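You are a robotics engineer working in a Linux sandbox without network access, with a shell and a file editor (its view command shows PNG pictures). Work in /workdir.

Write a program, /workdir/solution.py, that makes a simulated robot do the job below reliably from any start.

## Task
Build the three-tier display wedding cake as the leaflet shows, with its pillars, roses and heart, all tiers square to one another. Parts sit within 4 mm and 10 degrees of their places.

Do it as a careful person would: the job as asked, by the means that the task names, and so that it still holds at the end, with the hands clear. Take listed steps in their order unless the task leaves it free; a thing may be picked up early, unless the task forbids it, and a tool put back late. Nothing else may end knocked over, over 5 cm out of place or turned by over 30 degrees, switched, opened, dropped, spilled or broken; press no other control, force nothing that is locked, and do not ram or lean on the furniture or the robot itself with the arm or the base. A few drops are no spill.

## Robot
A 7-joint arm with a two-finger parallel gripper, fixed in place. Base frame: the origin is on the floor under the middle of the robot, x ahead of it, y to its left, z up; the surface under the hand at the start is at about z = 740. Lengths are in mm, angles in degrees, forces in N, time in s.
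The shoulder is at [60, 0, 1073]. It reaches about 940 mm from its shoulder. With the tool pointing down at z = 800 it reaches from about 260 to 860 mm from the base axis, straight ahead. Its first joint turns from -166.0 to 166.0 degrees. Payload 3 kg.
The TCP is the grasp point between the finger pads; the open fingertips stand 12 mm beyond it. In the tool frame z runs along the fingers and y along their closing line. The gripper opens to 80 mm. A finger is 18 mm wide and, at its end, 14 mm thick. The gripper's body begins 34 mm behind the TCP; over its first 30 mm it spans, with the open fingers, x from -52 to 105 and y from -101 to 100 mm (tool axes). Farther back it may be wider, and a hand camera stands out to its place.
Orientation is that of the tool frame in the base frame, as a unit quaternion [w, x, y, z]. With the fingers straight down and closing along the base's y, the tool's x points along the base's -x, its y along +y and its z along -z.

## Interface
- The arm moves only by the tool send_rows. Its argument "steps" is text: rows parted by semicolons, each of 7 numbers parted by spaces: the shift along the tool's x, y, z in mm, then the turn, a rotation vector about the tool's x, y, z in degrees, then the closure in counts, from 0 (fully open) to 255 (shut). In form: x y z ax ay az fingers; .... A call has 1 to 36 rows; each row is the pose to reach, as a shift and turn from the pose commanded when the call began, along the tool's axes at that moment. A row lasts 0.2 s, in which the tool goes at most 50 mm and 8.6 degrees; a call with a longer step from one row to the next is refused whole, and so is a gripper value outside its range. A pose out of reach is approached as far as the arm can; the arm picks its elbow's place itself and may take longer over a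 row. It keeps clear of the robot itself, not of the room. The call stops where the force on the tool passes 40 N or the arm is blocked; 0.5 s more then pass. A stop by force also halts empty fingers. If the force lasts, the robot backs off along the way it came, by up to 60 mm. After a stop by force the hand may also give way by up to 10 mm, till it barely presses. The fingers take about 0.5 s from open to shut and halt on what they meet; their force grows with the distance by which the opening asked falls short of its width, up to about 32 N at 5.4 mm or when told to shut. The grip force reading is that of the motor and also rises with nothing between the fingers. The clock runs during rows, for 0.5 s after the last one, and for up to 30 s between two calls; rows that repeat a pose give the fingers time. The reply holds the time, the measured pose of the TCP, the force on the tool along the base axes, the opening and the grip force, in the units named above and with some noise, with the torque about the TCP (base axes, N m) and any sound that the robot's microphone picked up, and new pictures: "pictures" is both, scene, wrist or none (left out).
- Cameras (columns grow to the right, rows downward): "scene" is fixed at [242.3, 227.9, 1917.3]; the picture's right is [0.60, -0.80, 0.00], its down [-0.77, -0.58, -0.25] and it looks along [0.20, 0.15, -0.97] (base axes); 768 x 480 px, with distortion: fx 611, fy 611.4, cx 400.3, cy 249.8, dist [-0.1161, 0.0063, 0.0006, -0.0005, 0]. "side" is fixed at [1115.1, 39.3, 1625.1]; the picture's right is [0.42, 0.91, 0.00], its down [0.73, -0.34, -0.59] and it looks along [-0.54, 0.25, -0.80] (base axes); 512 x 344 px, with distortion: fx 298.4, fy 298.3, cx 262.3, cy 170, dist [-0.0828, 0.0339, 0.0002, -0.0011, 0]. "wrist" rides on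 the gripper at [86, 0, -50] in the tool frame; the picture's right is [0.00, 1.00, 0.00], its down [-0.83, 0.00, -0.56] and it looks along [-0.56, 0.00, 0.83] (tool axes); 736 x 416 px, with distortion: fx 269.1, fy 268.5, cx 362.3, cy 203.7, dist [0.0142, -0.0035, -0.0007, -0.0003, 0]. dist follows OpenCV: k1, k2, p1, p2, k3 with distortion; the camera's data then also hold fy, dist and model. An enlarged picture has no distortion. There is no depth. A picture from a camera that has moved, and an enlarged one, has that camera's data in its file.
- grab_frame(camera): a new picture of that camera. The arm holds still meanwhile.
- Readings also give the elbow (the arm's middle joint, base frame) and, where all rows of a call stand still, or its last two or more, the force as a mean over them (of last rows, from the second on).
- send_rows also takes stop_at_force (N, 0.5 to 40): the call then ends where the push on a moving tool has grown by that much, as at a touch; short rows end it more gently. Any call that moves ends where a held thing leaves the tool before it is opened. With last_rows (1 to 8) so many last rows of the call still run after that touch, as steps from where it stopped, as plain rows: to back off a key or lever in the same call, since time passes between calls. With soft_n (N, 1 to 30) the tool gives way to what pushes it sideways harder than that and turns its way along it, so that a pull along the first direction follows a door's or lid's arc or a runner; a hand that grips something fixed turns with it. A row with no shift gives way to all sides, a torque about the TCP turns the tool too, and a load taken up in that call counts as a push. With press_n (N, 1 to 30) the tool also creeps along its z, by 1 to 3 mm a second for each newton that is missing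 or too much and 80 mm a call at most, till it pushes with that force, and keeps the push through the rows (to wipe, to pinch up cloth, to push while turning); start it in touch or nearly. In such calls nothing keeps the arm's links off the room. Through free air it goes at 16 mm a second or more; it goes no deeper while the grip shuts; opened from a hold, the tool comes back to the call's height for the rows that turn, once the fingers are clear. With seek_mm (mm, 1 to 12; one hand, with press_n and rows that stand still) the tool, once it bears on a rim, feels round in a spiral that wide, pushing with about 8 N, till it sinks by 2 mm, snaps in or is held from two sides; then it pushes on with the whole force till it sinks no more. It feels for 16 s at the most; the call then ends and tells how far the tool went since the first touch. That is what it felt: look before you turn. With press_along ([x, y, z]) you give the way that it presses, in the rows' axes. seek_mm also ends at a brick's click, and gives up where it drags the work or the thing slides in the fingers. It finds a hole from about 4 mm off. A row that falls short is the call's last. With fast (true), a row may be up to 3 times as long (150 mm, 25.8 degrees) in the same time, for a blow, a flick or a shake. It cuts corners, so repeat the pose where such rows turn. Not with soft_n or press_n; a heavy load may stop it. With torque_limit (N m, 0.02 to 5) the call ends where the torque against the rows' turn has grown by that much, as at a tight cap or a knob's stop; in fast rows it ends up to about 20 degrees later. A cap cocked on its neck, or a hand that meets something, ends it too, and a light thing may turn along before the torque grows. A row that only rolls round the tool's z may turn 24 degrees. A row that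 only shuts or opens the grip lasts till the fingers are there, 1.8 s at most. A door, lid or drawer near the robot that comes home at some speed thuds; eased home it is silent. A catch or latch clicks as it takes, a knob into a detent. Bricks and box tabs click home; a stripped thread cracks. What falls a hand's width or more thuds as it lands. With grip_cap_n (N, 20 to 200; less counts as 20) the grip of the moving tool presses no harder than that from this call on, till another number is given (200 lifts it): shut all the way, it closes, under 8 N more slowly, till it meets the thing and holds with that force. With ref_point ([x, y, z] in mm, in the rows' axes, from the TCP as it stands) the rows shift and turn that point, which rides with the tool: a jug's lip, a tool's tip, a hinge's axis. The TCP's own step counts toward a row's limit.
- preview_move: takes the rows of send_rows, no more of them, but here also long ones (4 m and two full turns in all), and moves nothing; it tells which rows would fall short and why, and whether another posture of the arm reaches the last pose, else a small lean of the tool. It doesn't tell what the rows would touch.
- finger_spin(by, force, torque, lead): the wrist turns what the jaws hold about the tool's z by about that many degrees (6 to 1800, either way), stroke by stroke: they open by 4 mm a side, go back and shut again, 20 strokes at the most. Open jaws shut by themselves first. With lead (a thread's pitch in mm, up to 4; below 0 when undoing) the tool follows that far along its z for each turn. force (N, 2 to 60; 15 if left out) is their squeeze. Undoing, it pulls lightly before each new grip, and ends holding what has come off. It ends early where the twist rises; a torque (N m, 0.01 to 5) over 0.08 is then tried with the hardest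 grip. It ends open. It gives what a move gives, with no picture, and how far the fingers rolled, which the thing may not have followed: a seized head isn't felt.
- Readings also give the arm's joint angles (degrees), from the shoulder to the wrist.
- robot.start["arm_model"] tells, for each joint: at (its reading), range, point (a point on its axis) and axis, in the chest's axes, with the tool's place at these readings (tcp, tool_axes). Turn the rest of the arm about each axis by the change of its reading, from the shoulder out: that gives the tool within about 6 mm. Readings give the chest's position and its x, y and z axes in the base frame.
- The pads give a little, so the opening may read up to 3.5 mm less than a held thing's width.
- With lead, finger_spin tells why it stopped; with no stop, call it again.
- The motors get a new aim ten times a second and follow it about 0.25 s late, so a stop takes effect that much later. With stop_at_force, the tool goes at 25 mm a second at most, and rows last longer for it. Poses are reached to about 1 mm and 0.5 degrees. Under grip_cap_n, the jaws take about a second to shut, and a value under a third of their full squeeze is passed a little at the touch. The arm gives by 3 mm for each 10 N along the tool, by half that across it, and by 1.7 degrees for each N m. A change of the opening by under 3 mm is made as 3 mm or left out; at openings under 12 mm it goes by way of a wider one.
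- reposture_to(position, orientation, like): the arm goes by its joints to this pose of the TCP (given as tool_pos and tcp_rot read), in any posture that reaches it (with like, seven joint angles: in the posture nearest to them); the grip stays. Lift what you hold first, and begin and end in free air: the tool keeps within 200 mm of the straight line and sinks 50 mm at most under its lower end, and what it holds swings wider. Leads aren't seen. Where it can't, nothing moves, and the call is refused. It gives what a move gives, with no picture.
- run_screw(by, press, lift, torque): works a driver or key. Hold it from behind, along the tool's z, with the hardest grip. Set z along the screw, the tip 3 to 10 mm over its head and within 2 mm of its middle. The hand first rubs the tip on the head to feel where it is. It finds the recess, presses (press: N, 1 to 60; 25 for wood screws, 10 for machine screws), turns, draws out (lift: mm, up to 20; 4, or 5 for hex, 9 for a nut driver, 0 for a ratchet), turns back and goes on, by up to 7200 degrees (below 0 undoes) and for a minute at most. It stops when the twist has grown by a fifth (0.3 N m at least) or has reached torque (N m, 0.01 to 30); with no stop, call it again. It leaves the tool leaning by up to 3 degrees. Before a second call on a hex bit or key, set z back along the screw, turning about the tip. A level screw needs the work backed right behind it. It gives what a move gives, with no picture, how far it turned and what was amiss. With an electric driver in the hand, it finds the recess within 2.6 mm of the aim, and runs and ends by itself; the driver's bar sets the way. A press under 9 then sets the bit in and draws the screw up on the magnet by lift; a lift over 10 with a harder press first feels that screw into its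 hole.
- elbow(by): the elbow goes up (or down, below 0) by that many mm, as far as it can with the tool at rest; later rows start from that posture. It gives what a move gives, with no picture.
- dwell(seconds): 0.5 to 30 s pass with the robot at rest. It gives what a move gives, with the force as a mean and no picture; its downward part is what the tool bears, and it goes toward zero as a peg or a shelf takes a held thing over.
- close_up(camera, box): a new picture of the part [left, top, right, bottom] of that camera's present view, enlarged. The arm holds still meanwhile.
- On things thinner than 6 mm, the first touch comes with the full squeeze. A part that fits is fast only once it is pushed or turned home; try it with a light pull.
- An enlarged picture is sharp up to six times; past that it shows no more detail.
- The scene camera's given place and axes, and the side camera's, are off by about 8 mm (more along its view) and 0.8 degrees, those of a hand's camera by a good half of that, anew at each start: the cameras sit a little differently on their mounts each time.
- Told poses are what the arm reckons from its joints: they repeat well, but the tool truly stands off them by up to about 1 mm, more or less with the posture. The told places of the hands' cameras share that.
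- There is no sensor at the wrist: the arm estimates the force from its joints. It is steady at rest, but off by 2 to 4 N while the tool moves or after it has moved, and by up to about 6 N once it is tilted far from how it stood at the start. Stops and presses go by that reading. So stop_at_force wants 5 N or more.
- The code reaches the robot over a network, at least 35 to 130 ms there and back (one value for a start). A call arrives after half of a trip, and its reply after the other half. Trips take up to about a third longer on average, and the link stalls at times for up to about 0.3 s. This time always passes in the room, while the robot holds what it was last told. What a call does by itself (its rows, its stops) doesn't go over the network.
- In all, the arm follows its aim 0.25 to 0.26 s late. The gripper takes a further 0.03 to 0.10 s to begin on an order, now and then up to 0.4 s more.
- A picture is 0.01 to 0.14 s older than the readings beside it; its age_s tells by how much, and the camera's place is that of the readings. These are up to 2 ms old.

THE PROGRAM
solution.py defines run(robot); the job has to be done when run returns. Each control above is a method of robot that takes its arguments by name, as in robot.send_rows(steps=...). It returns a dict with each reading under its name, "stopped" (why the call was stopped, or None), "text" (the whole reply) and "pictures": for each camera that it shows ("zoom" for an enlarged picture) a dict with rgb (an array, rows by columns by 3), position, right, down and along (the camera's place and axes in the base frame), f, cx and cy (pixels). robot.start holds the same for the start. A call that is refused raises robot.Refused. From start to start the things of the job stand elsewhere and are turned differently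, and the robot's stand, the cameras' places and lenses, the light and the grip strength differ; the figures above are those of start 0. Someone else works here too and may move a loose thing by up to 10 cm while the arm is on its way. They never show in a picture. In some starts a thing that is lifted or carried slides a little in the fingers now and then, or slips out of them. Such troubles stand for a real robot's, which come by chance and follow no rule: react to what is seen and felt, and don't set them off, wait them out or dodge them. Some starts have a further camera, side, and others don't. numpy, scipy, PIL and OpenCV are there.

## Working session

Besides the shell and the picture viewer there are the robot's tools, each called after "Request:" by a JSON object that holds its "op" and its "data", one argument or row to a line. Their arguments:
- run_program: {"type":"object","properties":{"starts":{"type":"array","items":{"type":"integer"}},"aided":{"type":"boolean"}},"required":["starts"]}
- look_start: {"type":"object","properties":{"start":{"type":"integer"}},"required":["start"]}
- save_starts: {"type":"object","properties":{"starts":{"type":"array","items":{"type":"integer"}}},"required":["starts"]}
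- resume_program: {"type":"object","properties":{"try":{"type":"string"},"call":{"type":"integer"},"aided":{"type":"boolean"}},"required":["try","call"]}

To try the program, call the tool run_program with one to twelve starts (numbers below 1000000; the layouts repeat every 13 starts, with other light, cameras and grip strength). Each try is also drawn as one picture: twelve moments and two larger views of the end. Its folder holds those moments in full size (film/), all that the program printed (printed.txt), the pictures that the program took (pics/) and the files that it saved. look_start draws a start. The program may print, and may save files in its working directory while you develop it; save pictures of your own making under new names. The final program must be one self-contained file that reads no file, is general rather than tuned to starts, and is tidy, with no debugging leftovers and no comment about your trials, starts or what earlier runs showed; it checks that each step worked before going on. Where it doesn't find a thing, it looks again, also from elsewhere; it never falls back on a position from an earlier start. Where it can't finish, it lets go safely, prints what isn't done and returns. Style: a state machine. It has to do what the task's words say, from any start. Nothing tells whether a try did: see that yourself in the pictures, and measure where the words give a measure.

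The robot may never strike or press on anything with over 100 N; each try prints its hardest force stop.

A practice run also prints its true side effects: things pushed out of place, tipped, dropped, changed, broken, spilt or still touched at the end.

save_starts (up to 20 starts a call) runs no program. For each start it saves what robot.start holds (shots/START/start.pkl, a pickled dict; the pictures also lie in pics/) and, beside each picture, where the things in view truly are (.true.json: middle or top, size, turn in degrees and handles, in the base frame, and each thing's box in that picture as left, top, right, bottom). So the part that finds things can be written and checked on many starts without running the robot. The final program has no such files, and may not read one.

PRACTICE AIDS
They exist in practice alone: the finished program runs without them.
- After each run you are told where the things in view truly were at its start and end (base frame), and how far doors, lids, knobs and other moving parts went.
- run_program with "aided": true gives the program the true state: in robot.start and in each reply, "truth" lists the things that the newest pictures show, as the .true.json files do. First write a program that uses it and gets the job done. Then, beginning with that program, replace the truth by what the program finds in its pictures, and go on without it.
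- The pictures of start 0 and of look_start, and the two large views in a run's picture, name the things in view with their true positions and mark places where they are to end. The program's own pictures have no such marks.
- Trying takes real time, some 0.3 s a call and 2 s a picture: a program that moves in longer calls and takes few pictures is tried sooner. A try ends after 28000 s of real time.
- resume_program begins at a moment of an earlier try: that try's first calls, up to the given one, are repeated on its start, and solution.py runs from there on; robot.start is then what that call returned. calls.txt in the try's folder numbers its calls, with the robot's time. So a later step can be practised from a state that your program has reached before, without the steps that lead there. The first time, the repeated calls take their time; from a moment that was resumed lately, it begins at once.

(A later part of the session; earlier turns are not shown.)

```bash
cd /workdir && cat src/b_vision.py; cat lib.py; cat ed.py; cat dg.sh; cat ev.sh; cat mkres.py; ls dev; cat dev/drop.py dev/res.py
```

```text
# ------------------------------------------------------------------------------ vision

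# How each colour stands out from its surroundings in (brightness, redness, blueness).
CONTRAST = {"dark": (-1, 0, 0), "white": (0.6, 0, 1.5), "pink": (0, 1, 1.5), "red": (0, 1, 0.5),
            "green": (0, -2, -0.5), "gold": (0, 0, -1.5), "teal": (0, -2, 0), "brown": (0, 5, 0),
            "wood": (0, 0.5, -1.5)}
# Each colour's (redness, blueness), less that of the table.
TINT = {"wood": (0, 0), "brown": (0.16, -0.08), "teal": (-0.36, 0.14), "white": (-0.12, 0.16), "pink": (0.35, 0.3),
        "red": (0.95, 0.4), "green": (-0.32, -0.24), "gold": (0.12, -0.55)}
# How far petals and leaves stray from their model.
ROUGHNESS = {"pink": 1.0, "red": 1.3, "green": 2.0}


def likeness(tints, colour):
    """From -1 to 1: how much nearer the tints are to this colour than to any other."""
    gaps = {name: length(tints - np.float32(tint)) for name, tint in TINT.items()}
    own = gaps.pop(colour)
    return np.clip((np.min(list(gaps.values()), 0) - own) / 0.1, -1, 1)


def hidden_from(eye, points, things, skip=None):
    """Which points have one of the things between them and the eye."""
    ways, reach = unit(eye - points), length(eye - points)
    blocked = np.zeros(len(points), bool)
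    for thing in things:
        start, way = transform(inverse(thing.pose), points), ways @ thing.pose[:3, :3]
        for solid in thing.kind.body:
            run = np.clip(((solid.middle - start) * way).sum(1), 0, reach)
            near = np.flatnonzero(~blocked & (length(start + way * run[:, None] - solid.middle) < solid.radius))
            if solid is not skip and len(near):
                run = np.maximum(run[near] - solid.radius, 1.5)
                for _ in range(12):
                    gap = solid.distance(start[near] + way[near] * run[:, None])
                    blocked[near] |= gap < 0
                    run = np.minimum(run + np.maximum(gap, 1.5), reach[near])
    return blocked


class View:
    """A picture with its camera's pose.  The hand lists the fingers and what they hold."""

    def __init__(self, picture, hand=()):
        self.told = shift(*picture["position"])
        axes = np.array([picture["right"], picture["down"], picture["along"]]).T
        self.told[:3, :3] = Rotation.from_matrix(axes).as_matrix()
        self.pose, self.hand = self.told, hand
        self.focal = np.array([picture["f"], picture.get("fy", picture["f"])])
        self.centre = np.array([picture["cx"], picture["cy"]])
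        self.lens = picture.get("dist")
        self.rgb = np.asarray(picture["rgb"])
        self.size = np.array(self.rgb.shape[1::-1])
        smooth = cv2.GaussianBlur(self.rgb.astype(np.float32), (0, 0), 0.7) + 12
        self.features = np.dstack([smooth.mean(2), np.log(smooth[..., 0] / smooth[..., 1]),
                                   np.log(smooth[..., 2] / smooth[..., 1])])

    @property
    def eye(self):
        return self.pose[:3, 3]

    def project(self, points, pose=None):
        local = transform(inverse(self.pose if pose is None else pose), points)
        ray = local[..., :2] / np.maximum(local[..., 2:], abs(local[..., :2]).max(-1, keepdims=True) / 12 + 1e-6)
        if self.lens is not None:
            k1, k2, p1, p2 = self.lens[:4]
            square = np.minimum((ray ** 2).sum(-1, keepdims=True), 3.5)
            ray = ray * (1 + k1 * square + k2 * square ** 2 + 2 * (ray @ [p2, p1])[..., None]) + square * [p2, p1]
        return ray * self.focal + self.centre

    def pixels_per_mm(self, points):
        return self.focal[0] / np.maximum((points - self.eye) @ self.pose[:3, 2], 1)

    def shows(self, pixels, margin=2):
        return ((pixels > margin) & (pixels < self.size - 1 - margin)).all(-1)

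    def sample(self, pixels, image=None):
        image = self.features if image is None else image
        return cv2.remap(image, pixels.astype(np.float32), None, cv2.INTER_LINEAR, borderMode=cv2.BORDER_REPLICATE)

    def heights(self, things):
        """For each pixel, the top of the highest thing or finger that it shows."""
        image = np.zeros(self.rgb.shape[:2], np.float32)
        pieces = [transform(thing.pose, solid.corners) for thing in [*things, *self.hand]
                  if thing.kind not in (TABLE, WALLS) for solid in thing.kind.body]
        for corners in sorted(pieces, key=lambda corners: corners[:, 2].max()):
            hull = cv2.convexHull(np.int32(np.round(self.project(corners))))
            cv2.fillConvexPoly(image, hull, corners[:, 2].max())
        return cv2.dilate(image, np.ones((5, 5)))

    def flatten(self, grid, things=()):
        """The features at the points of a grid, and where no finger or higher thing is in the way."""
        pixels = self.project(grid)
        return self.sample(pixels), self.shows(pixels) & (self.sample(pixels, self.heights(things)) < grid[..., 2])

    def outline(self, thing, others):
        """The thing's visible edge points, a row each: place and direction in its own frame,
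        contrast and roughness."""
        eye = transform(inverse(thing.pose), self.eye)
        rows = [np.zeros((0, 10))]
        for solid in thing.kind.solids:
            if solid.colour is None or solid.flat and unit(eye - solid.middle) @ solid.frame[:3, 2] < 0.2:
                continue
            loop = solid.corners
            if not solid.flat:
                pixels = self.project(transform(thing.pose, loop)).astype(np.float32)
                loop = loop[cv2.convexHull(pixels, clockwise=True, returnPoints=False)[:, 0]]
            points, ways = along_loop(loop, max(1.2, np.ptp(loop, axis=0).max() / 30))
            keep = ~hidden_from(self.eye, transform(thing.pose, points), [thing], solid)
            for other in thing.kind.body:
                if other is not solid and not solid.flat:
                    keep &= other.distance(points) > 0.3
            look = np.tile([*CONTRAST[solid.colour], ROUGHNESS.get(solid.colour, 0)], (len(points), 1))
            rows.append(np.hstack([points, ways, look])[keep])
        rows = np.vstack(rows)
        points = transform(thing.pose, rows[:, :3])
        others = [*others, *(one for one in self.hand if one.kind is not thing.kind)]
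        return rows[self.shows(self.project(points)) & ~hidden_from(self.eye, points, others)]

    def find_edges(self, pose, outline, reach):
        """Looks across the outline for the likeliest edges.  Gives their pixels, their normals,
        their merits from 0 to 1 and the picture's scale at each."""
        points, contrasts = transform(pose, outline[:, :3]), outline[:, None, 6:9]
        pixels, scale = self.project(points), self.pixels_per_mm(points)
        along = unit(self.project(transform(pose, outline[:, :3] + 0.1 * outline[:, 3:6])) - pixels)
        normals = along[:, ::-1] * [-1, 1]
        step = np.maximum(np.maximum(reach, 2 * outline[:, 9]) * scale / 12, 0.35)
        offsets = np.arange(-14, 15)
        lines = pixels[:, None] + normals[:, None] * (step[:, None] * offsets)[..., None]
        sideways = (along * np.maximum(0.4 * scale, 1)[:, None])[:, None]
        profile = np.mean([self.sample(lines + k * sideways) for k in (-1, -0.5, 0, 0.5, 1)], 0)
        change = (profile[:, :-2] - profile[:, 2:]) * np.maximum(1.2 / step, 1)[:, None, None]
        change[..., 0] /= profile[..., 0].mean(1, keepdims=True)
        change[outline[:, 9] > 0, :, 0] *= 0.2
        strength = np.maximum((change * contrasts).sum(2), 0) + 0.5 * length(change)
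        before, here, after = strength[:, :-2], strength[:, 1:-1], strength[:, 2:]
        merit = np.where((here >= before) & (here > after), here / (here + 0.2), 0)
        best = np.argmax(merit * np.exp(-0.5 * (offsets[2:-2] / 8) ** 2), 1)
        before, here, after, merit = (a[np.arange(len(best)), best] for a in (before, here, after, merit))
        between = np.clip(0.5 * (after - before) / np.maximum(2 * here - before - after, 1e-9), -1, 1)
        return pixels + normals * ((offsets[2:-2][best] + between) * step)[:, None], normals, merit, scale


def nudged(pose, change, frame):
    """The pose shifted by change[:3] and turned by change[3:], both in the frame."""
    return frame @ shift(*change[:3]) @ turn(*change[3:6]) @ inverse(frame) @ pose


def fit(thing, views, others, spread, reaches=(3, 1.5, 0.8), frame=None):
    """Fits a thing to the edges in the views, held near its pose by the spread of each of its six
    freedoms (in the frame, or else about its middle); a seventh lets rough outlines swell or shrink.
    Gives the pose and the share of its outline that lies on edges, NaN if too little of it shows."""
    change, spread = np.zeros(7), np.r_[spread, 1.0]
    frame = shift(*thing.middle) if frame is None else frame
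    for reach in reaches:
        trial = Thing(thing.kind, nudged(thing.pose, change, frame))
        outlines = [(view, view.outline(trial, others)) for view in views]
        seen = [(view, outline, *view.find_edges(trial.pose, outline, reach))
                for view, outline in outlines if len(outline) > 5]
        if sum(len(s[1]) for s in seen) < 20:
            return thing.pose, np.nan

        def misses(change):
            pose = nudged(thing.pose, change, frame)
            return np.concatenate([((view.project(transform(pose, outline[:, :3])) - found) * normals).sum(1) / scale
                                   + change[6] * (outline[:, 9] > 0)
                                   for view, outline, found, normals, _, scale in seen])

        merit = np.concatenate([s[4] for s in seen])
        grain = np.concatenate([np.maximum(np.maximum(reach / 5, s[1][:, 9]), 0.5 / s[5]) for s in seen])
        miss = base = misses(change)
        slopes, start = np.stack([(misses(change + 0.01 * step) - base) / 0.01 for step in np.eye(7)], 1), change
        for widen in (4, 2, 1, 1, 1, 1):
            weight = merit / ((widen * grain) ** 2 + miss ** 2) * min(1, 60 * len(seen) / len(miss))
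            change = start + np.linalg.solve(slopes.T * weight @ slopes + np.diag(spread ** -2),
                                             -slopes.T * weight @ base - start / spread ** 2)
            miss = base + slopes @ (change - start)
    worth = np.concatenate([np.where(s[1][:, 9] > 0, 0.4, 1) for s in seen])
    return nudged(thing.pose, change, frame), float(np.average((merit > 0.2) & (abs(miss) < 2.5 * grain), weights=worth))


def level_grid(area, size, cell):
    """Points that cover a rectangle about the pose area."""
    x, y = np.meshgrid(*(np.arange(-side / 2, side / 2, cell) for side in size))
    return transform(area, np.stack([x, y, np.zeros_like(x)], -1)).astype(np.float32)


def find_level(kind, views, area, size, cell, turns):
    """Matches a kind's flat marks all over a rectangle of its support: the best few scores with their poses."""
    marks = [solid for solid in kind.solids if solid.flat]
    height = marks[0].corners[:, 2].min()
    grid = level_grid(area @ shift(z=height), size, cell)
    slopes, count = np.zeros((2, *grid.shape[:2]), np.float32), np.zeros(grid.shape[:2], np.float32)
    for view in views:
        image, counts = view.flatten(grid)
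        image[..., 0] = np.log(image[..., 0])
        image = cv2.GaussianBlur(image @ np.float32(CONTRAST[marks[0].colour]), (0, 0), 1.2)
        slope = np.array(np.gradient(image)[::-1])
        slopes += counts * slope / (np.hypot(*slope) + 0.02)
        count += counts
    slopes /= count + 0.5
    points, normals = [], []
    for mark in marks:
        point, way = along_loop(mark.corners, cell)
        level = point[:, 2] < height + 2
        points.append(point[level])
        normals.append(np.cross(UP, way[level]) * (-1 if mark.colour == "dark" else 1))
    points, normals = np.vstack(points), np.vstack(normals)
    reach = int(length(points[:, :2]).max() / cell) + 1
    best, yaws = np.zeros_like(count), np.zeros_like(count)
    for yaw in turns:
        columns, rows = np.round(transform(turn(z=yaw), points)[:, :2] / cell).astype(int).T + reach
        score = 0
        for slope, part in zip(slopes, transform(turn(z=yaw), normals).T):
            kernel = np.zeros((2 * reach + 1,) * 2, np.float32)
            np.add.at(kernel, (rows, columns), part / len(points))
            score = score + cv2.filter2D(slope, -1, kernel, borderType=cv2.BORDER_CONSTANT)
        yaws[score > best], best = yaw, np.maximum(best, score)
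    return [(score, placed(area @ turn(z=yaws[peak]), grid[peak] - height * area[:3, 2]))
            for score, peak in peaks(best, grid, 6 * cell, 4)]


def peaks(scores, grid, spacing, count):
    """The highest scores on a grid that lie so far apart, each with its index."""
    for _ in range(count):
        peak = np.unravel_index(scores.argmax(), scores.shape)
        yield float(scores[peak]), peak
        scores = scores * (length(grid[..., :2] - grid[peak][:2]) > spacing)


def best_fit(kind, found, views, others, spread, reaches):
    """Of the scored poses, the one that a kind fits best, and its share of edges.  The smaller
    the kind, the more easily it scores by chance."""
    best = 0, None, 0
    for score, pose in found:
        if score > max(0.2 + 13 / kind.radius, 0.6 * max(found, key=FIRST)[0]):
            pose, share = fit(Thing(kind, pose), views, others, spread, reaches)
            best = max(best, (np.nan_to_num(share) + score, pose, share), key=FIRST)
    return best[1:]


def match(kind, views, others, table_tint, poses, offsets):
    """Scores a part's colours and outline in each of the poses (all with the same middle),
    shifted by each of the offsets.  A perfect match in all views scores about 1."""
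    middle = transform(poses[0], kind.middle)
    solids = [solid for solid in kind.body if solid.colour]
    colours = sorted({solid.colour for solid in solids})
    cell = kind.radius / 24
    slack = int(1.3 * length(offsets).max() / cell) + 2
    scores, area = np.zeros((len(poses), len(offsets))), 0
    for view in views:
        plane = placed(view.pose, middle)
        back, depth = inverse(view.pose), (middle - view.eye) @ view.pose[:3, 2]

        def cells(points):
            local = transform(back, points)
            return (local[..., :2] * depth / local[..., 2:] - transform(back, middle)[:2]) / cell

        grid = level_grid(plane, [(64 + 2 * slack) * cell] * 2, cell)
        pixels = view.project(grid)
        blur = max(0.4 * cell * view.pixels_per_mm(middle), 0.3)
        image = view.sample(pixels, cv2.GaussianBlur(view.features, (0, 0), blur))
        image[..., 0] = np.log(image[..., 0])
        edges = length(np.hypot(*np.gradient(image, axis=(0, 1))))
        edges = cv2.GaussianBlur(edges / (edges + 0.04), (0, 0), 0.7)
        layers = np.dstack([likeness(image[..., 1:] - table_tint, colour) for colour in colours]
                           + [2 * (edges - edges.mean())])
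        higher = [thing for thing in others if thing.corners[:, 2].max() > middle[2]]
< truncated lines 269-358 >
...(round(e['opening'])),e['tool'])]); v.tag=e['tag']; v.e=e; v.index=i
        v.things=[Thing(KINDS[n],T) for n,T in e['things']]
        if 'cal' in LOG: v.pose=shift(*-LOG['cal'][0])@v.told@LOG['cal'][2]
        out.append(v)
    return out,LOG
def bench_of(run,things=None):
    LOG=pickle.load(open(f'/workdir/runs/{run}/log.pkl','rb')); n=int(run.split('start')[1])%13
    class R: start=pickle.load(open(f'/workdir/shots/{n}/start.pkl','rb'))
    if 'start' in LOG: R.start.update(LOG['start'])
    b=Bench(R,Arm(R)); b.offset,b.mount,b.mount_error=LOG['cal']; b.table_tint=LOG['tint']
    items=things or LOG.get('things') or [(n,P,None) for n,P in LOG['views'][-1]['things']]
    b.things=[Thing(KINDS[n],P) for n,P,_ in items]
    if b.all(RACK): b.seats+=[Seat(k,b.one(RACK),p) for k,p in RACK_HOLES]
    for k,h,P in STEPS:
        if b.all(h): b.seats+=[Seat(k,b.one(h),p) for p in P]
    for t,(n,P,s) in zip(b.things,items):
        if s: t.seat=[x for x in b.seats if x.holder.kind.name==s[0] and x.point==s[1] and x.kind is t.kind][0]
    return b
def sub(f,a,b,n=1):
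    f='/workdir/src/'+f if '/' not in f else f
    s=open(f).read(); assert s.count(a)>=1,(f,a); open(f,'w').write(s.replace(a,b) if n==0 else s.replace(a,b,n))
def between(f,a,b,new):
    f='/workdir/src/'+f if '/' not in f else f
    s=open(f).read(); i=s.index(a); j=s.index(b,i+1) if b else len(s); open(f,'w').write(s[:i]+new+s[j:])
#!/bin/sh
# dg.sh run from to : debug lines between call numbers
awk -v a=$2 -v b=$3 '{n=substr($1,2)+0} n>=a&&n<=b' runs/$1/debug.txt | grep -vE 'confirm ,|^\S+ \S+ \S+ +<' | sed 's/ cpu[0-9]*//; s/  */ /g' | cut -c1-${4:-170}
#!/bin/sh
# ev.sh run from to : main events
awk -v a=$2 -v b=$3 '{n=substr($1,2)+0} n>=a&&n<=b' runs/$1/debug.txt | grep -E "pick|STOP|TROUBLE|placing|opening|== locate|seated|seek|find_loose" | sed 's/ cpu[0-9]*//; s/  */ /g; s/the force on the tool//; s/send_rows stopped in//; s/changed by as much as was aske*/touch/; s/\(\.[0-9]\)[0-9]*/\1/g; s/\[v[0-9].*\] ->//' | cut -c1-135
# mkres.py run kindname : dev module that resumes just after that kind's (last) drop
from lib import *
import re,base64
run,name=sys.argv[1:3]
LOG=pickle.load(open(f'runs/{run}/log.pkl','rb')); V=LOG['views']
lines=open(f'runs/{run}/debug.txt').read().split('\n')
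i=[k for k,l in enumerate(lines) if 'DROP '+name in l][-1]
call,vi=map(int,re.match(r'\[(\d+) v(\d+)',lines[i+1]).groups())
e=V[vi-1]; prev=V[vi-2]['things']; k=KINDS[name]
gone=min([(n,P) for n,P in prev if n==name],key=lambda g:length(g[1][:3,3]-e['tool'][:3,3]))
S=dict(things=e['things'],hold=inverse(e['tool'])@shift(z=k.depth+20)@gone[1],kind=name,cal=LOG['cal'],tint=LOG['tint'],start=LOG['start'])
open('dev/res.py','w').write('''
import base64 as _b64
_S=_pk.loads(_b64.b64decode(%r))
def run(robot):
    r=_Counted(robot); r.start={**_S['start'],**robot.grab_frame(camera='wrist')}; LOG['start']=_S['start']
    B=Builder(r); b=B.bench; K={k.name:k for k in list(globals().values()) if isinstance(k,Kind)}
    b.offset,b.mount,b.mount_error=_S['cal']; b.table_tint=_S['tint']
    b.things=[Thing(K[n],P) for n,P in _S['things']]
    b.seats=[Seat(k,b.one(RACK),p) for k,p in RACK_HOLES]+[Seat(k,b.one(h),p) for k,h,P in STEPS if b.all(h) for p in P]
    for k,_,_ in STEPS:
        for t in b.all(k): t.seat=b.seat_of(t)
    kind=K[_S['kind']]; B.reviewed=[s[0] for s in STEPS].index(kind); B.stocked=True; B.surveys=1
    b.load=Thing(kind,_S['hold']); B.part=Thing(kind,np.eye(4)); B.pick=Choice(0,np.eye(4),kind.grips[0]); B.arm.closure=255
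    first=Builder.survey; goal=B.reviewed+1
    def once(self):
        Builder.survey=first; return self.recover()
    Builder.survey=once; rv=Builder.review
    Builder.review=lambda self: (rv(self),State.DONE if self.reviewed>=goal else State.CHOOSE)[1]
    try: B.run()
    finally: _save()
'''%base64.b64encode(pickle.dumps(S)))
print('call',call)
base0.py
drop.py
e1.py
e2.py
e3.py
e4.py
e5.py
kin0.py
log.py
res.py
s1.py
s2.py
tr.py

# practice only: let a part go in mid-carry, to exercise the recovery
_DK=[LONG_PILLAR,LARGE_PLATE,MIDDLE_TIER,LARGE_ROSE,SHORT_PILLAR,SMALL_PLATE,TOP_TIER,HEART]
_carry=Builder.carry
def _c(self):
    if 'drops' not in LOG:
        rng=LOG['rng']=np.random.default_rng(int(abs(self.bench.mount_error[0,3])*1e6))
        LOG['drops']=[_DK[i].name for i in rng.choice(len(_DK),4,replace=False)]
    if self.part.kind.name not in LOG['drops']: return _carry(self)
    arm=self.arm; real=arm.follow
    def follow(poses,**o):
        del arm.follow
        n=LOG['rng'].integers(1,len(poses)); LOG['drops'].remove(self.part.kind.name)
        steps=[inverse(arm.pose)@p for p in poses[:n][:36]]
        rows=[" ".join(f"{v:.2f}" for v in (*s[:3,3],*rotation_vector(s))) for s in steps]
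        arm.read(arm.robot.send_rows(steps=";".join(r+" 255" for r in rows)))
        dbg('DROP',self.part.kind.name,n,len(poses),arm.pose[:3,3]); print('DROP',self.part.kind.name,n,len(poses),arm.pose[:3,3].round())
        arm.open_to(min(arm.opening+25,80)); arm.follow([arm.pose]*4); arm.open_to(0)
        return False
    arm.follow=follow
    try: return _carry(self)
    finally: arm.__dict__.pop('follow',None)
Builder.carry=_c

import base64 as _b64
_S=_pk.loads(_b64.b64decode(b'gASVWRkAAAAAAAB9lCiMBnRoaW5nc5RdlCiMBXRhYmxllIwWbnVtcHkuX2NvcmUubXVsdGlhcnJheZSMDF9yZWNvbnN0cnVjdJSTlIwFbnVtcHmUjAduZGFycmF5lJOUSwCFlEMBYpSHlFKUKEsBSwRLBIaUaAeMBWR0eXBllJOUjAJmOJSJiIeUUpQoSwOMATyUTk5OSv////9K/////0sAdJRiiUOAGAoxP5x55j9hbgDBXcfmPzfLUbNy5aK+oslmG0bqfEA3dgDBXcfmvy8CMT+ceeY/hUJSII3aor6LtIvM+x2CQJXo/O1TFDO+2Mfmk2Cxqj7d9P/////vP4dz2peKIodAAAAAAAAAAAAAAAAAAAAAAAAAAAAAAAAAAAAAAAAA8D+UdJRihpSMBXdhbGxzlGgGaAlLAIWUaAuHlFKUKEsBSwRLBIaUaBOJQ4AYCjE/nHnmP2FuAMFdx+Y/N8tRs3Llor6iyWYbRup8QDd2AMFdx+a/LwIxP5x55j+FQlIgjdqivou0i8z7HYJAlej87VMUM77Yx+aTYLGqPt30/////+8/h3Pal4oih0AAAAAAAAAAAAAAAAAAAAAAAAAAAAAAAAAAAAAAAADwP5R0lGKGlIwLYm90dG9tIHRpZXKUaAZoCUsAhZRoC4eUUpQoSwFLBEsEhpRoE4lDgMApl2RwuOQ/tluuML1i6D+pqsD8TfTZPsQ6UlgHK3ZAYDytML1i6L/pxZpkcLjkPxdAHj3RJtG+tYqj2JOzfUB9CA3dUeDdvspCas9jWMG+Mjj8////7z/NMbl+bSKHQAAAAAAAAAAAAAAAAAAAAAAAAAAAAAAAAAAAAAAAAPA/lHSUYoaUjAdsZWFmbGV0lGgGaAlLAIWUaAuHlFKUKEsBSwRLBIaUaBOJQ4DYU1VYDN3jP6EGDqm0Fuk/c1XX+ST73j4i+URhgMuFQKzPAqm0Fum/ETBbWAzd4z8Jg/BINt/nvih0LlrkiHpASsKz0+JU7L5p2M4qtmK1PrJY8////+8/aXj1FJIih0AAAAAAAAAAAAAAAAAAAAAAAAAAAAAAAAAAAAAAAADwP5R0lGKGlIwEcmFja5RoBmgJSwCFlGgLh5RSlChLAUsESwSGlGgTiUOAYdOTEdk+6D/KBQ4+ZOLkP2/OMJeT0Nq+By7Aviq1XEBMUg4+ZOLkvwXnlhHZPug/PS2kzygCwT6mnN8zJfSDQD3EXbnv3dk+1FiFdhwdxj6l6Pz////vPz/zLZGNIodAAAAAAAAAAAAAAAAAAAAAAAAAAAAAAAAAAAAAAAAA8D+UdJRihpSMC3NtYWxsIHBsYXRllGgGaAlLAIWUaAuHlFKUKEsBSwRLBIaUaBOJQ4A4lBsUXgXaP0xquH7yO+0/TvXEcfpFgz+Wn8ZLaLWAQPzjDa6bO+2/4mQ81rkG2j8ozJfJjyWEvzsC7B9Cc0xA7nIjgDw+ir9LYwqUvdRyvx/GH6c9/+8/gofvavFph0AAAAAAAAAAAAAAAAAAAAAAAAAAAAAAAAAAAAAAAADwP5R0lGKGlIwIdG9wIHRpZXKUaAZoCUsAhZRoC4eUUpQoSwFLBEsEhpRoE4lDgI7uljj6Es8/eVFLgY0K7z9UGZPN0XWDvzyrg2yP74JATkQSCeQK779CoWttfhHPP86yV5bgP3e/D0XfZx/QdkA77GL1UTZqv98HNic4s4U/k/KBiX//7z89LukzmFqHQAAAAAAAAAAAAAAAAAAAAAAAAAAAAAAAAAAAAAAAAPA/lHSUYoaUjANtYXSUaAZoCUsAhZRoC4eUUpQoSwFLBEsEhpRoE4lDgGKoWicyBuc/1AMvcTo55j+V8txm78/nvlgHLgzHNYFAPqEdcTo55r9Fr2YnMgbnP8CMK1HECOw+zQT8rc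/4bEA4PsoUHU3yPssX8MiBEb2+Otzq////7z9xyPFbgSKHQAAAAAAAAAAAAAAAAAAAAAAAAAAAAAAAAAAAAAAAAPA/lHSUYoaUjApsYXJnZSByb3NllGgGaAlLAIWUaAuHlFKUKEsBSwRLBIaUaBOJQ4ARPulNJ1znP1F47yvL3uU/7ZI6+QN0V78rXkR+XEdOQKR8dHDE3uW/TMEatClc5z8s5Lj/veJhPzUM/t8WKIRAfzR9wMrIZD86AnjHGitEv16pWdr4/+8/6AIskaMbiEAAAAAAAAAAAAAAAAAAAAAAAAAAAAAAAAAAAAAAAADwP5R0lGKGlIwMc2hvcnQgcGlsbGFylGgGaAlLAIWUaAuHlFKUKEsBSwRLBIaUaBOJQ4DFLz8faX3nP5BEDd4Cu+U/GC4nrWK/ab+s8PylWIhPQJffh0CwuuW/MnMpomB95z+WgxbfPA2BP0tq8PSiqYZA09vn5vJNgD+aNI50x0pwvzyaIfOs/+8/WppWxichiEAAAAAAAAAAAAAAAAAAAAAAAAAAAAAAAAAAAAAAAADwP5R0lGKGlGhZaAZoCUsAhZRoC4eUUpQoSwFLBEsEhpRoE4lDgLZwC20PWOc/KTEJX+3i5T/dI40m5FV6v0vJjZ737VtAXrESd93i5b846veKRljnP6foXxDR820/ZLEPx+RahUAqrV7olnR9P/MME/nzWFw/T7FDosb/7z/jEZYKbSSIQAAAAAAAAAAAAAAAAAAAAAAAAAAAAAAAAAAAAAAAAPA/lHSUYoaUaFloBmgJSwCFlGgLh5RSlChLAUsESwSGlGgTiUOAKRvyxSZb6D+k6WI5M8HkP9a6KlNXV3S/1BUAHvcHZEATgVH5E8Hkv+bXF7pIW+g/i1yVn/wDcj8A/CLlqAqEQBobjd/KKns/5L5iqJKfIL9zPa7a0f/vP4Bg74GPJohAAAAAAAAAAAAAAAAAAAAAAAAAAAAAAAAAAAAAAAAA8D+UdJRihpRoWWgGaAlLAIWUaAuHlFKUKEsBSwRLBIaUaBOJQ4BKUm4QRgXnPzK9QgkkOuY/pmgUASQTZr8ltB6QdhJqQHq648spOua/+MncEEsF5z/lcTHCZhEfv4FbGpnvvIJAkf8Eu4ppXj/q1vlLFQhgP/BkC1/4/+8/m5XMnOomiEAAAAAAAAAAAAAAAAAAAAAAAAAAAAAAAAAAAAAAAADwP5R0lGKGlIwFaGVhcnSUaAZoCUsAhZRoC4eUUpQoSwFLBEsEhpRoE4lDgCpY8W66Zug/ihyKM56z5D/9aWLmGQZyP7Q+nApNAmBAZgK1f3+z5L+Esou51GboPzxX6qPe8HG/FI6LaLZEgkCIrE3mvVl5vzKjwy6pKkA/5Z4mlNf/7z8zTVarYiCIQAAAAAAAAAAAAAAAAAAAAAAAAAAAAAAAAAAAAAAAAPA/lHSUYoaUjApzbWFsbCByb3NllGgGaAlLAIWUaAuHlFKUKEsBSwRLBIaUaBOJQ4ARwxNNIOXvPyFwpp7QsrQ/HK/PK454bT80G+ix6sdyQO8ExJS/srS/2PC+5S3l7z87VBRwRP07v0rMvr/KyHpAfywogUWobb8XbHk4lqshPzis4jzy/+8/kVes/0BsiUAAAAAAAAAAAAAAAAAAAAAAAAAAAAAAAAAAAAAAAADwP5R0lGKGlGh+aAZoCUsAhZRoC4eUUpQoSwFLBEsEhpRoE4lDgO0mFUyfubS/pSbAIqjk7z83I5ydnoOFPyVxPnaBnHlAGRNZWhvl77+/2Uux9bm0v4px+3pjFRE/eoArSEtYgEBBT63Na/9NP2BV29XFboW/tYMeR4z/7z9BcqAowWSJQAAAAAAAAAAAAAAAAAAAAAAAAAAAAAAAAAAAAAAAAPA/lHSUYoaUaH5oBmgJSwCFlGgLh5RSlChLAUsESwSGlGgTiUOACmAS5JSQ1b/32IGu8SDuP36+pGkvslg/4eecHYY9c0DjaDDx4iDuvw42nc2ikNW/n49aZefXbT84DpQW7ZmAQFzPhfAiIXA/xozI/zsfKb/E4ZSz7//vP8g43I2FaIlAAAAAAAAAAAAAAAAAAAAAAAAAAAAAAAAAAAAAAAAA8D+UdJRihpRofmgGaAlLAIWUaAuHlFKUKEsBSwRLBIaUaBOJQ4AJZcT6euKzv/W0j8gx5+8/JsNp4lcibj8KYSWB4AV5QLRFWJwZ5++/k/AyXNHjs78sY3Wo4aZ3P3T9tVQ1SnpAYWVA4zrAeD/h5ftMRl5qv/YSANnO/+8/QvzQ0zRsiUAAAAAAAAAAAAAAAAAAAAAAAAAAAAAAAAAAAAAAAADwP5R0lGKGlIwLbG9uZyBwaWxsYXKUaAZoCUsAhZRoC4eUUpQoSwFLBEsEhpRoE4lDgJcVea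quusU/MKm0HOSI7z8cN5SljNl8P7QNbAlvpXZAF7Q3cRSJ77+dw7K4CrrFP5RsZUhQ82o/lvHVKzjhgUBwJsm8wMNgP/WfLtLyt36/KcF4ocD/7z97nxzcT3KJQAAAAAAAAAAAAAAAAAAAAAAAAAAAAAAAAAAAAAAAAPA/lHSUYoaUaJtoBmgJSwCFlGgLh5RSlChLAUsESwSGlGgTiUOAutOp/1F0u79SJ1rio9DvP5nzJ7f/m3U/lxOqr1c1fEAIHZ5OndDvvxPc5k4kdru/+4E3jiW3dT/rdHUsvjJ9QFPALP1u6Hc/x9NjCtEnc7+dAGdXxf/vP94Dkt5JdolAAAAAAAAAAAAAAAAAAAAAAAAAAAAAAAAAAAAAAAAA8D+UdJRihpRom2gGaAlLAIWUaAuHlFKUKEsBSwRLBIaUaBOJQ4BmC71tdt60vxD3TRy85O8/GIWT6EzyJ79UMftyjhRwQOJLM2S65O+/D374RXHetL9/Uof/1XhVP07XrNjPK35AF20D5hIoVT+o3BXyV+8yP7MQ/in+/+8/d2WHcAB1iUAAAAAAAAAAAAAAAAAAAAAAAAAAAAAAAAAAAAAAAADwP5R0lGKGlGibaAZoCUsAhZRoC4eUUpQoSwFLBEsEhpRoE4lDgJ4XF5foZeU/jchPy3PK5z9sIebNTwqGP7KmI1e3m3VAhjoLiA7K579tz2vqlmblPwg9n4m854G/iUWTS0qqd0CIiepSRA2Mvz20za/spWG/NH/IZTb/7z8d2L5dEnWJQAAAAAAAAAAAAAAAAAAAAAAAAAAAAAAAAAAAAAAAAPA/lHSUYoaUjAtsYXJnZSBwbGF0ZZRoBmgJSwCFlGgLh5RSlChLAUsESwSGlGgTiUOA/8r4m2/I5D+g/gdAG1XoPyXuiJROck6/dZh3zQMrdkAbZD9oHFXovzmHAwpuyOQ/gnZY8IFbUL8mFCbeVa99QBiPH7GCaCS/pIAl+wAzVj/bn68M/v/vP5yxgR0EYYtAAAAAAAAAAAAAAAAAAAAAAAAAAAAAAAAAAAAAAAAA8D+UdJRihpRljARob2xklGgGaAlLAIWUaAuHlFKUKEsBSwRLBIaUaBCMAmY4lImIh5RSlChLA2gUTk5OSv////9K/////0sAdJRiiUOAVw3WOSjFYz/Us1/29f/vvwbYy+JtuF8/AGyEPcpB3T9O4P7W5P/vvzPruzlK12O/kZBX5I9Vcr/IyN5v4bxCQMnck950WnI/UbSj6QOLX79SfXkP5//vvyCBYX+L2kVAAAAAAAAAAAAAAAAAAAAAAAAAAAAAAAAAAAAAAAAA8D+UdJRijARraW5klIwLbWlkZGxlIHRpZXKUjANjYWyUaAZoCUsAhZRoC4eUUpQoSwFLA4WUaBOJQxi34quRX9v1Pw8PzaJ+BdG/yWtmgGHRtb+UdJRiaAZoCUsAhZRoC4eUUpQoSwFLBEsEhpRoE4lDgDXwbgnS78A+4ukAx7F96r/Xj11dYPPhvw5H0XcuflVAvkh4eP//7z8AJhUXNAM6vwCMjMDmT0M/sBGXzmlwpb+tM4oOjEhHv7E6+hFg8+G/gSVgVrF96j991E4CkwFJwAAAAAAAAAAAAAAAAAAAAAAAAAAAAAAAAAAAAAAAAPA/lHSUYmgGaAlLAIWUaAuHlFKUKEsBSwRLBIaUaBOJQ4AuDYS/xP/vPyHv9yFNeHy/fkb4XUxzZ7/yarQfO/YZQIEC8YW5bHw/gIru973/7z9FWp1Hfodvv0lJoj8MEgLAtJJwJzarZz8DCnLGml1vP24e59/n/+8/urk88GjNF0AAAAAAAAAAAAAAAAAAAAAAAAAAAAAAAAAAAAAAAADwP5R0lGKHlIwEdGludJRoBmgJSwCFlGgLh5RSlChLAUsChZRoEIwCZjSUiYiHlFKUKEsDaBROTk5K/////0r/////SwB0lGKJQwhd2hU+xXgfvpR0lGKMBXN0YXJ0lH2UKIwHc3RvcHBlZJROjAR0ZXh0lFhdAQAAdGltZTogMC4wCnRvb2xfcG9zOiBbMTYuOCwgNDkxLjMsIDEwNzQuNF0KdGNwX3JvdDogWzAuMDAxLCAwLjAsIDEuMCwgMC4wXQpmdF9mb3JjZTogWzAuMCwgMC4wLCAwLjBdCmZ0X3RvcnF1ZTogWzAuMCwgMC4wLCAwLjBdCmdyaXBwZXJfd2lkdGg6IDgwLjAKZmluZ2VyX2ZvcmNlOiAwLjEKam9pbnQgYW5nbGVzOiBbNDguNywgLTEzLjIsIDQ0LjIsIDEyOC42LCAxMC40LCA2MS4zLCA4Ny4wXQplbGJvdzogWzcuMCwgMjcuMCwgMTM5NC4wXQpjaGVzdCBwb3NpdGlvbjogWzAuMiwgMC4xLCAxMDczLj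FdCmNoZXN0IGF4ZXM6IFtbMS4wLCAwLjAsIDAuMF0sIFswLjAsIDEuMCwgMC4wXSwgWzAuMCwgMC4wLCAxLjBdXZSMBHRpbWWURwAAAAAAAAAAjAh0b29sX3Bvc5RdlChHQDDMzMzMzM1HQH60zMzMzM1HQJDJmZmZmZpljAd0Y3Bfcm90lF2UKEc/UGJN0vGp/EcAAAAAAAAAAEc/8AAAAAAAAEcAAAAAAAAAAGWMCGZ0X2ZvcmNllF2UKEcAAAAAAAAAAEcAAAAAAAAAAEcAAAAAAAAAAGWMCWZ0X3RvcnF1ZZRdlChHAAAAAAAAAABHAAAAAAAAAABHAAAAAAAAAABljA1ncmlwcGVyX3dpZHRolEdAVAAAAAAAAIwMZmluZ2VyX2ZvcmNllEc/uZmZmZmZmowMam9pbnQgYW5nbGVzlF2UKEdASFmZmZmZmkfAKmZmZmZmZkdARhmZmZmZmkdAYBMzMzMzM0dAJMzMzMzMzUdATqZmZmZmZkdAVcAAAAAAAGWMBWVsYm93lF2UKEdAHAAAAAAAAEdAOwAAAAAAAEdAlcgAAAAAAGWMDmNoZXN0IHBvc2l0aW9ulF2UKEc/yZmZmZmZmkc/uZmZmZmZmkdAkMRmZmZmZmWMCmNoZXN0IGF4ZXOUXZQoXZQoRz/wAAAAAAAARwAAAAAAAAAARwAAAAAAAAAAZV2UKEcAAAAAAAAAAEc/8AAAAAAAAEcAAAAAAAAAAGVdlChHAAAAAAAAAABHAAAAAAAAAABHP/AAAAAAAABlZYwJYXJtX21vZGVslH2UKIwCYXSUXZQoR0BIVcKPXCj2R8Aqa4UeuFHsR0BGFcKPXCj2R0BgFHrhR64UR0Akwo9cKPXDR0BOoo9cKPXDR0BVwUeuFHrhZYwFcmFuZ2WUXZQoXZQoR8BkgAAAAAAAR0BkgAAAAAAAZV2UKEfAWMAAAAAAAEdAWMAAAAAAAGVdlChHwGSAAAAAAABHQGSAAAAAAABlXZQoR0AYAAAAAAAAR0BlwAAAAAAAZV2UKEfAZIAAAAAAAEdAZIAAAAAAAGVdlChHwECAAAAAAABHQGZgAAAAAABlXZQoR8BqIAAAAAAAR0BdwAAAAAAAZWWMBXBvaW50lF2UKF2UKEdATgAAAAAAAEcAAAAAAAAAAEcAAAAAAAAAAGVdlChHQE4AAAAAAABHAAAAAAAAAABHAAAAAAAAAABlXZQoR0AomZmZmZmaR8BLGZmZmZmaR0BzOZmZmZmaZV2UKEdAHMzMzMzMzUdAOwAAAAAAAEdAdBMzMzMzM2VdlChHQCfMzMzMzM1HQHkxmZmZmZpHQGoDMzMzMzNlXZQoR0AnzMzMzMzNR0B5MZmZmZmaR0BqAzMzMzMzZV2UKEdAMIAAAAAAAEdAfrGZmZmZmkdAWUzMzMzMzWVljARheGlzlF2UKF2UKEcAAAAAAAAAAEcAAAAAAAAAAEc/8AAAAAAAAGVdlChHv+gHX2/SH/NHP+Ui0OVgQYlHAAAAAAAAAABlXZQoR7/DULDye7L/R7/F87ZFocrBRz/vJ7sv7FbWZV2UKEe/75I6Kcd5p0e/ojopx3mmtUe/xGCqZML4OGVdlChHP6dzGPxQSBdHP+wJ1JUYKplHv961Cw8nuzBlXZQoR7/v9Vmz0HyFRz+qXjU/fO2RR79TqSowVTJhZV2UKEc/U6kqMFUyYUc/Sjbi6xxDLUe/8AAAAAAAAGVljAZzbGlkZXOUXZQoiYmJiYmJiWWMA3RjcJRdlChHQDCzMzMzMzNHQH6zMzMzMzNHP/MzMzMzMzNljAl0b29sX2F4ZXOUXZQoXZQoR7/wAAAAAAAAR786NuLrHEMtR79TqSowVTJhZV2UKEe/Ojbi6xxDLUc/8AAAAAAAAEc/Sjbi6xxDLWVdlChHP1OpKjBVMmFHP0o24uscQy1Hv/AAAAAAAABlZXV1dS4='))
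def run(robot):
    r=_Counted(robot); r.start={**_S['start'],**robot.grab_frame(camera='wrist')}; LOG['start']=_S['start']
    B=Builder(r); b=B.bench; K={k.name:k for k in list(globals().values()) if isinstance(k,Kind)}
    b.offset,b.mount,b.mount_error=_S['cal']; b.table_tint=_S['tint']
    b.things=[Thing(K[n],P) for n,P in _S['things']]
    b.seats=[Seat(k,b.one(RACK),p) for k,p in RACK_HOLES]+[Seat(k,b.one(h),p) for k,h,P in STEPS if b.all(h) for p in P]
    for k,_,_ in STEPS:
        for t in b.all(k): t.seat=b.seat_of(t)
    kind=K[_S['kind']]; B.reviewed=[s[0] for s in STEPS].index(kind); B.stocked=True; B.surveys=1
    b.load=Thing(kind,_S['hold']); B.part=Thing(kind,np.eye(4)); B.pick=Choice(0,np.eye(4),kind.grips[0]); B.arm.closure=255
    first=Builder.survey; goal=B.reviewed+1
    def once(self):
        Builder.survey=first; return self.recover()
    Builder.survey=once; rv=Builder.review
    Builder.review=lambda self: (rv(self),State.DONE if self.reviewed>=goal else State.CHOOSE)[1]
    try: B.run()
    finally: _save()
```

```bash
cd /workdir && head -c 3000 lib.py; echo; sed -n 268,313p src/b_vision.py; grep -n "^[A-Z_]* = Kind\|Grip(" src/a_geom.py | cut -c1-200
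```

```text
import glob,pickle,sys,time
exec(''.join(open(f).read() for f in sorted(glob.glob('/workdir/src/*.py'))))
np.set_printoptions(precision=2,suppress=True,linewidth=170)
CAL=pickle.load(open('/workdir/cal.pkl','rb'))
def oldviews(run,s):
    L=pickle.load(open(f'/workdir/runs/{run}/log.pkl','rb')); out=[]
    for e in L:
        if e.get('cam')=='wrist':
            T=shift(*e['p']); T[:3,:3]=e['R']
            v=View(e['P'],[Thing(fingers(round(e['w'])),T)]); v.pose=v.told@shift(*CAL[s][4:7])@turn(*CAL[s][7:10]); v.tag=e['tag']; v.e=e; out.append(v)
    return out,L
def draw(v,things,others=(),sc=1,allsol=False,col=(0,255,255)):
    im=cv2.resize(v.rgb,None,fx=sc,fy=sc,interpolation=cv2.INTER_CUBIC) if sc!=1 else v.rgb.copy()
    for t in things:
        if allsol:
            for s in t.kind.solids:
                for r in s.rings:
                    W=transform(t.pose,r)
                    if ((W-v.eye)@v.pose[:3,2]>5).all(): cv2.polylines(im,[np.int32((v.project(W)+.5)*sc*16-8)],True,col,1,cv2.LINE_AA,4)
        else:
            P=v.outline(t,[o for o in others if o is not t])[:,:3]
            for p in v.project(transform(t.pose,P)): cv2.circle(im,tuple(np.int32((p+.5)*sc*16-8)),14,col,-1,cv2.LINE_AA,4)
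    return im
def crop(v,im,X,half,out=360,sc=1):
    c=(v.project(np.array(X,float))+.5)*sc-.5; h=half*v.pixels_per_mm(np.array(X,float))*sc; k=out/2/h
    return cv2.warpAffine(im,np.array([[k,0,out/2-k*c[0]],[0,k,out/2-k*c[1]]]),(out,out),flags=cv2.INTER_AREA if k<1 else cv2.INTER_LINEAR)
def sheet(ims,cols=2,f='/workdir/v/m.png'):
    H=max(i.shape[0] for i in ims);W=max(i.shape[1] for i in ims); o=np.zeros((H*-(-len(ims)//cols),W*cols,3),np.uint8)
    for k,i in enumerate(ims): o[k//cols*H:k//cols*H+i.shape[0],k%cols*W:k%cols*W+i.shape[1]]=i
    cv2.imwrite(f,o[...,::-1])
def pp(T): return '%s yaw %.2f tilt %.2f'%(T[:3,3],bearing(T[:3,0]),tilt(T))
import json,os
KINDS={k.name:k for k in list(globals().values()) if isinstance(k,Kind)}
def runviews(run,sel=None):
    d=glob.glob(f'/workdir/runs/{run}*')[0] if not os.path.isdir(f'/workdir/runs/{run}') else f'/workdir/runs/{run}'
    LOG=pickle.load(open(d+'/log.pkl','rb'))
    fs=[f for f in sorted(glob.glob(d+'/pics/*.json'),key=lambda f:int(os.path.basename(f).split('_')[0])) if not os.path.basename(f).startswith('000') and 'true' not in f and 'side' not in f and 'scene' not in f]
    js=[(f,json.load(open(f))) for f in fs]; out=[]; k=0
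    for i,e in enumerate(LOG['views']):
        while k<len(js) and not (abs(np.array(js[k][1]['position'])-e['told'][:3,3]).max()<.06 and abs(js[k][1]['f']-e['f'])<.06): k+=1
        if k==len(js): break
        f,j=js[k]; k+=1
        if sel is not None and not (sel(e) if callable(sel) else i in sel): continue
        j['rgb']=cv2.imread(f[:-4]+'png')[...,::-1].copy()
        v=View(j,[Thing(fingers(round(e['opening'])),e['tool'])]); v.tag=e['tag']; v.e=e; v.index=i
        v.things=[Thing(KINDS[n],T) for n,T in e['things']]
        if 'cal' in LOG: v.p
        higher = [thing for thing in others if thing.corners[:, 2].max() > middle[2]]
        lifted = (grid + 12 * unit(view.eye - grid)).reshape(-1, 3)
        layers[hidden_from(view.eye, lifted, [*higher, *view.hand]).reshape(grid.shape[:2]) | ~view.shows(pixels)] = 0
        columns, rows = np.clip(np.round(cells(middle + offsets)).astype(int) + slack, 0, 2 * slack).T
        for index, pose in enumerate(poses):
            labels, rise = np.zeros((64, 64), np.uint8), transform(inverse(pose), view.eye)[2]
            for solid in sorted(solids, key=lambda solid: -abs(solid.middle[2] - rise)):
                hull = cv2.convexHull(np.int32(16 * (cells(transform(pose, solid.corners)) + 32)))
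                cv2.fillConvexPoly(labels, hull, 1 + colours.index(solid.colour), shift=4)
            rim = (labels > 0) & (cv2.erode(labels, np.ones((2, 2))) == 0)
            template = np.dstack([labels == 1 + k for k in range(len(colours))] + [rim]).astype(np.float32)
            scores[index] += cv2.matchTemplate(layers.astype(np.float32), template, cv2.TM_CCORR)[rows, columns]
            area += np.count_nonzero(labels) / len(poses)
    return scores / area


def lattice(reach, step):
    """Points of a cubic grid within a ball."""
    line = np.arange(-(reach // step), reach // step + 1) * step
    points = np.stack(np.meshgrid(line, line, line), -1).reshape(-1, 3)
    return points[length(points) <= reach]


def find_loose(kind, views, others, table_tint, near):
    """The pose of a small part that lies any way round near a point, or None.  White shows poorly
    in the shade, so white parts are judged by their edges alone."""
    rank = np.arange(160) + 0.5
    poses = [turn(z=137.508 * k) @ turn(y=np.degrees(np.arccos(1 - k / 80))) @ turn(z=roll)
             for k in rank for roll in (range(0, 180, 36) if kind.square else [0])]
    offsets = lattice(kind.radius, kind.radius / 12)
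    tweaks = [turn(*way) for way in lattice(12, 6 if kind.square else 4.5) if kind.square or way[2] == 0]
    centred = shift(*-kind.middle)
    scores = match(kind, views, others, table_tint, [shift(*near) @ pose @ centred for pose in poses], offsets)
    results = []
    for index in np.argsort(-scores.max(1)):
        if all(angle_between(poses[index][:3, 2], other[0][:3, 2]) > 35 for other in results):
            middle, fine = near + offsets[scores[index].argmax()], lattice(kind.radius / 6, kind.radius / 24)
            trials = [shift(*middle) @ poses[index] @ tweak @ centred for tweak in tweaks]
            score = match(kind, views, others, table_tint, trials, fine)
            trial, offset = np.unravel_index(score.argmax(), score.shape)
            pose, share = fit(Thing(kind, shift(*fine[offset]) @ trials[trial]), views, others, (2, 2, 2, 6, 6, 6))
            results.append((pose, score.max(), np.nan_to_num(share)))
            if len(results) == 3:
                break
    results = [result for result in results if result[2] > 0.6 and (result[1] > 0.35 or kind.white)]
    return max(results, key=lambda result: result[1] + result[2])[0] if results else None
269:    return Kind(name, solids, [Grip((0, 0, height - 2.5), width), Grip((0, 0, height / 2 - 5), shaft, cost=3)],
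278:                [Grip((0, 0, thickness + 15), boss, most_slant=30, most_rise=6)], 9, True)
290:TABLE = Kind("table", [box((-600, 600), (-400, 400), (-40, 0)), face("wood", *TABLE_SIZE, 0, 1)])
291:WALLS = Kind("walls", [box((-700, -600), (-1200, 500), (-100, 1000)), box((-700, 1200), (400, 500), (-100, 1000)),
293:LEAFLET = Kind("leaflet", [box((-210, 210), (0, 297), (-8, 0), frame=turn(x=60)),
296:MAT = Kind("mat", [block(320, 0, 8, 10), face("teal", 320, 320, 8, 10)], square=True)
297:RACK = Kind("rack", [block(256, 0, 32, 6, "brown"), face("brown", 256, 256, 32, 6)], square=True)
298:BOTTOM_TIER = Kind("bottom tier", [block(240, 0, 10, 6)] + tier(190, 10, 74) + holes(15.8, corners_at(69), 74)
300:MIDDLE_TIER = Kind("middle tier", tier(120, 0, 50) + holes(34.2, [(0, 0)], 50) + holes(13.5, corners_at(40), 50),
301:                   [Grip((x, y, 44), 45, rolls, most_slant=0, most_rise=0) for (x, y), rolls in
303:TOP_TIER = Kind("top tier", tier(56, 0, 42) + holes(19.9, [(0, 0)], 42), [Grip((0, 0, 33), 56, QUARTERS, most_slant=30, most_rise=6)], 23, True)
308:SMALL_ROSE = Kind("small rose", [peg("white", 7, 20), disc("green", 26, 0, 3),
310:                  [Grip((0, 0, 15), 33, best_slant=-20), Grip((0, 0, 18.5), 33, most_slant=65, best_slant=-20),
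311:                   Grip((0, 0, 1), 42, (0, 180), by_ends=True, cost=3), Grip((0, 0, -18), 7, most_rise=0, cost=6)],
313:LARGE_ROSE = Kind("large rose", [peg("white", 30, 16), disc("green", 38, 0, 3),
315:                  [Grip((0, 0, 19), 46, best_slant=-15), Grip((0, 0, 7), 46, (0, 180), by_ends=True, cost=3),
316:                   Grip((0, 0, -16), 30, most_rise=0, cost=6)],
318:HEART = Kind("heart", [peg("gold", 16, 14), disc("gold", 25.6, 0, 4.5),
322:             [Grip((0, 0, 37), 8, (0, 180)), *(Grip((0, y, 35.4), 49, (90, 270)) for y in (-2.5, 2.5)),
323:              Grip((0, 0, 2.2), 25.6, (75, 90, 105, 255, 270, 285)),
324:              Grip((0, 0, 17), 60, (0, 180), by_ends=True, cost=3)],
340:PILLAR_CAPS = Kind("pillar caps", [disc("white", 2 * cap.rim[0], *cap.z, shift(*point)) for kind, point in RACK_HOLES
353:PALM = Kind("palm", [box((-20, 20), (-101, 101), (-50, -34), corner=8), disc(None, 160, -145, -120),
```

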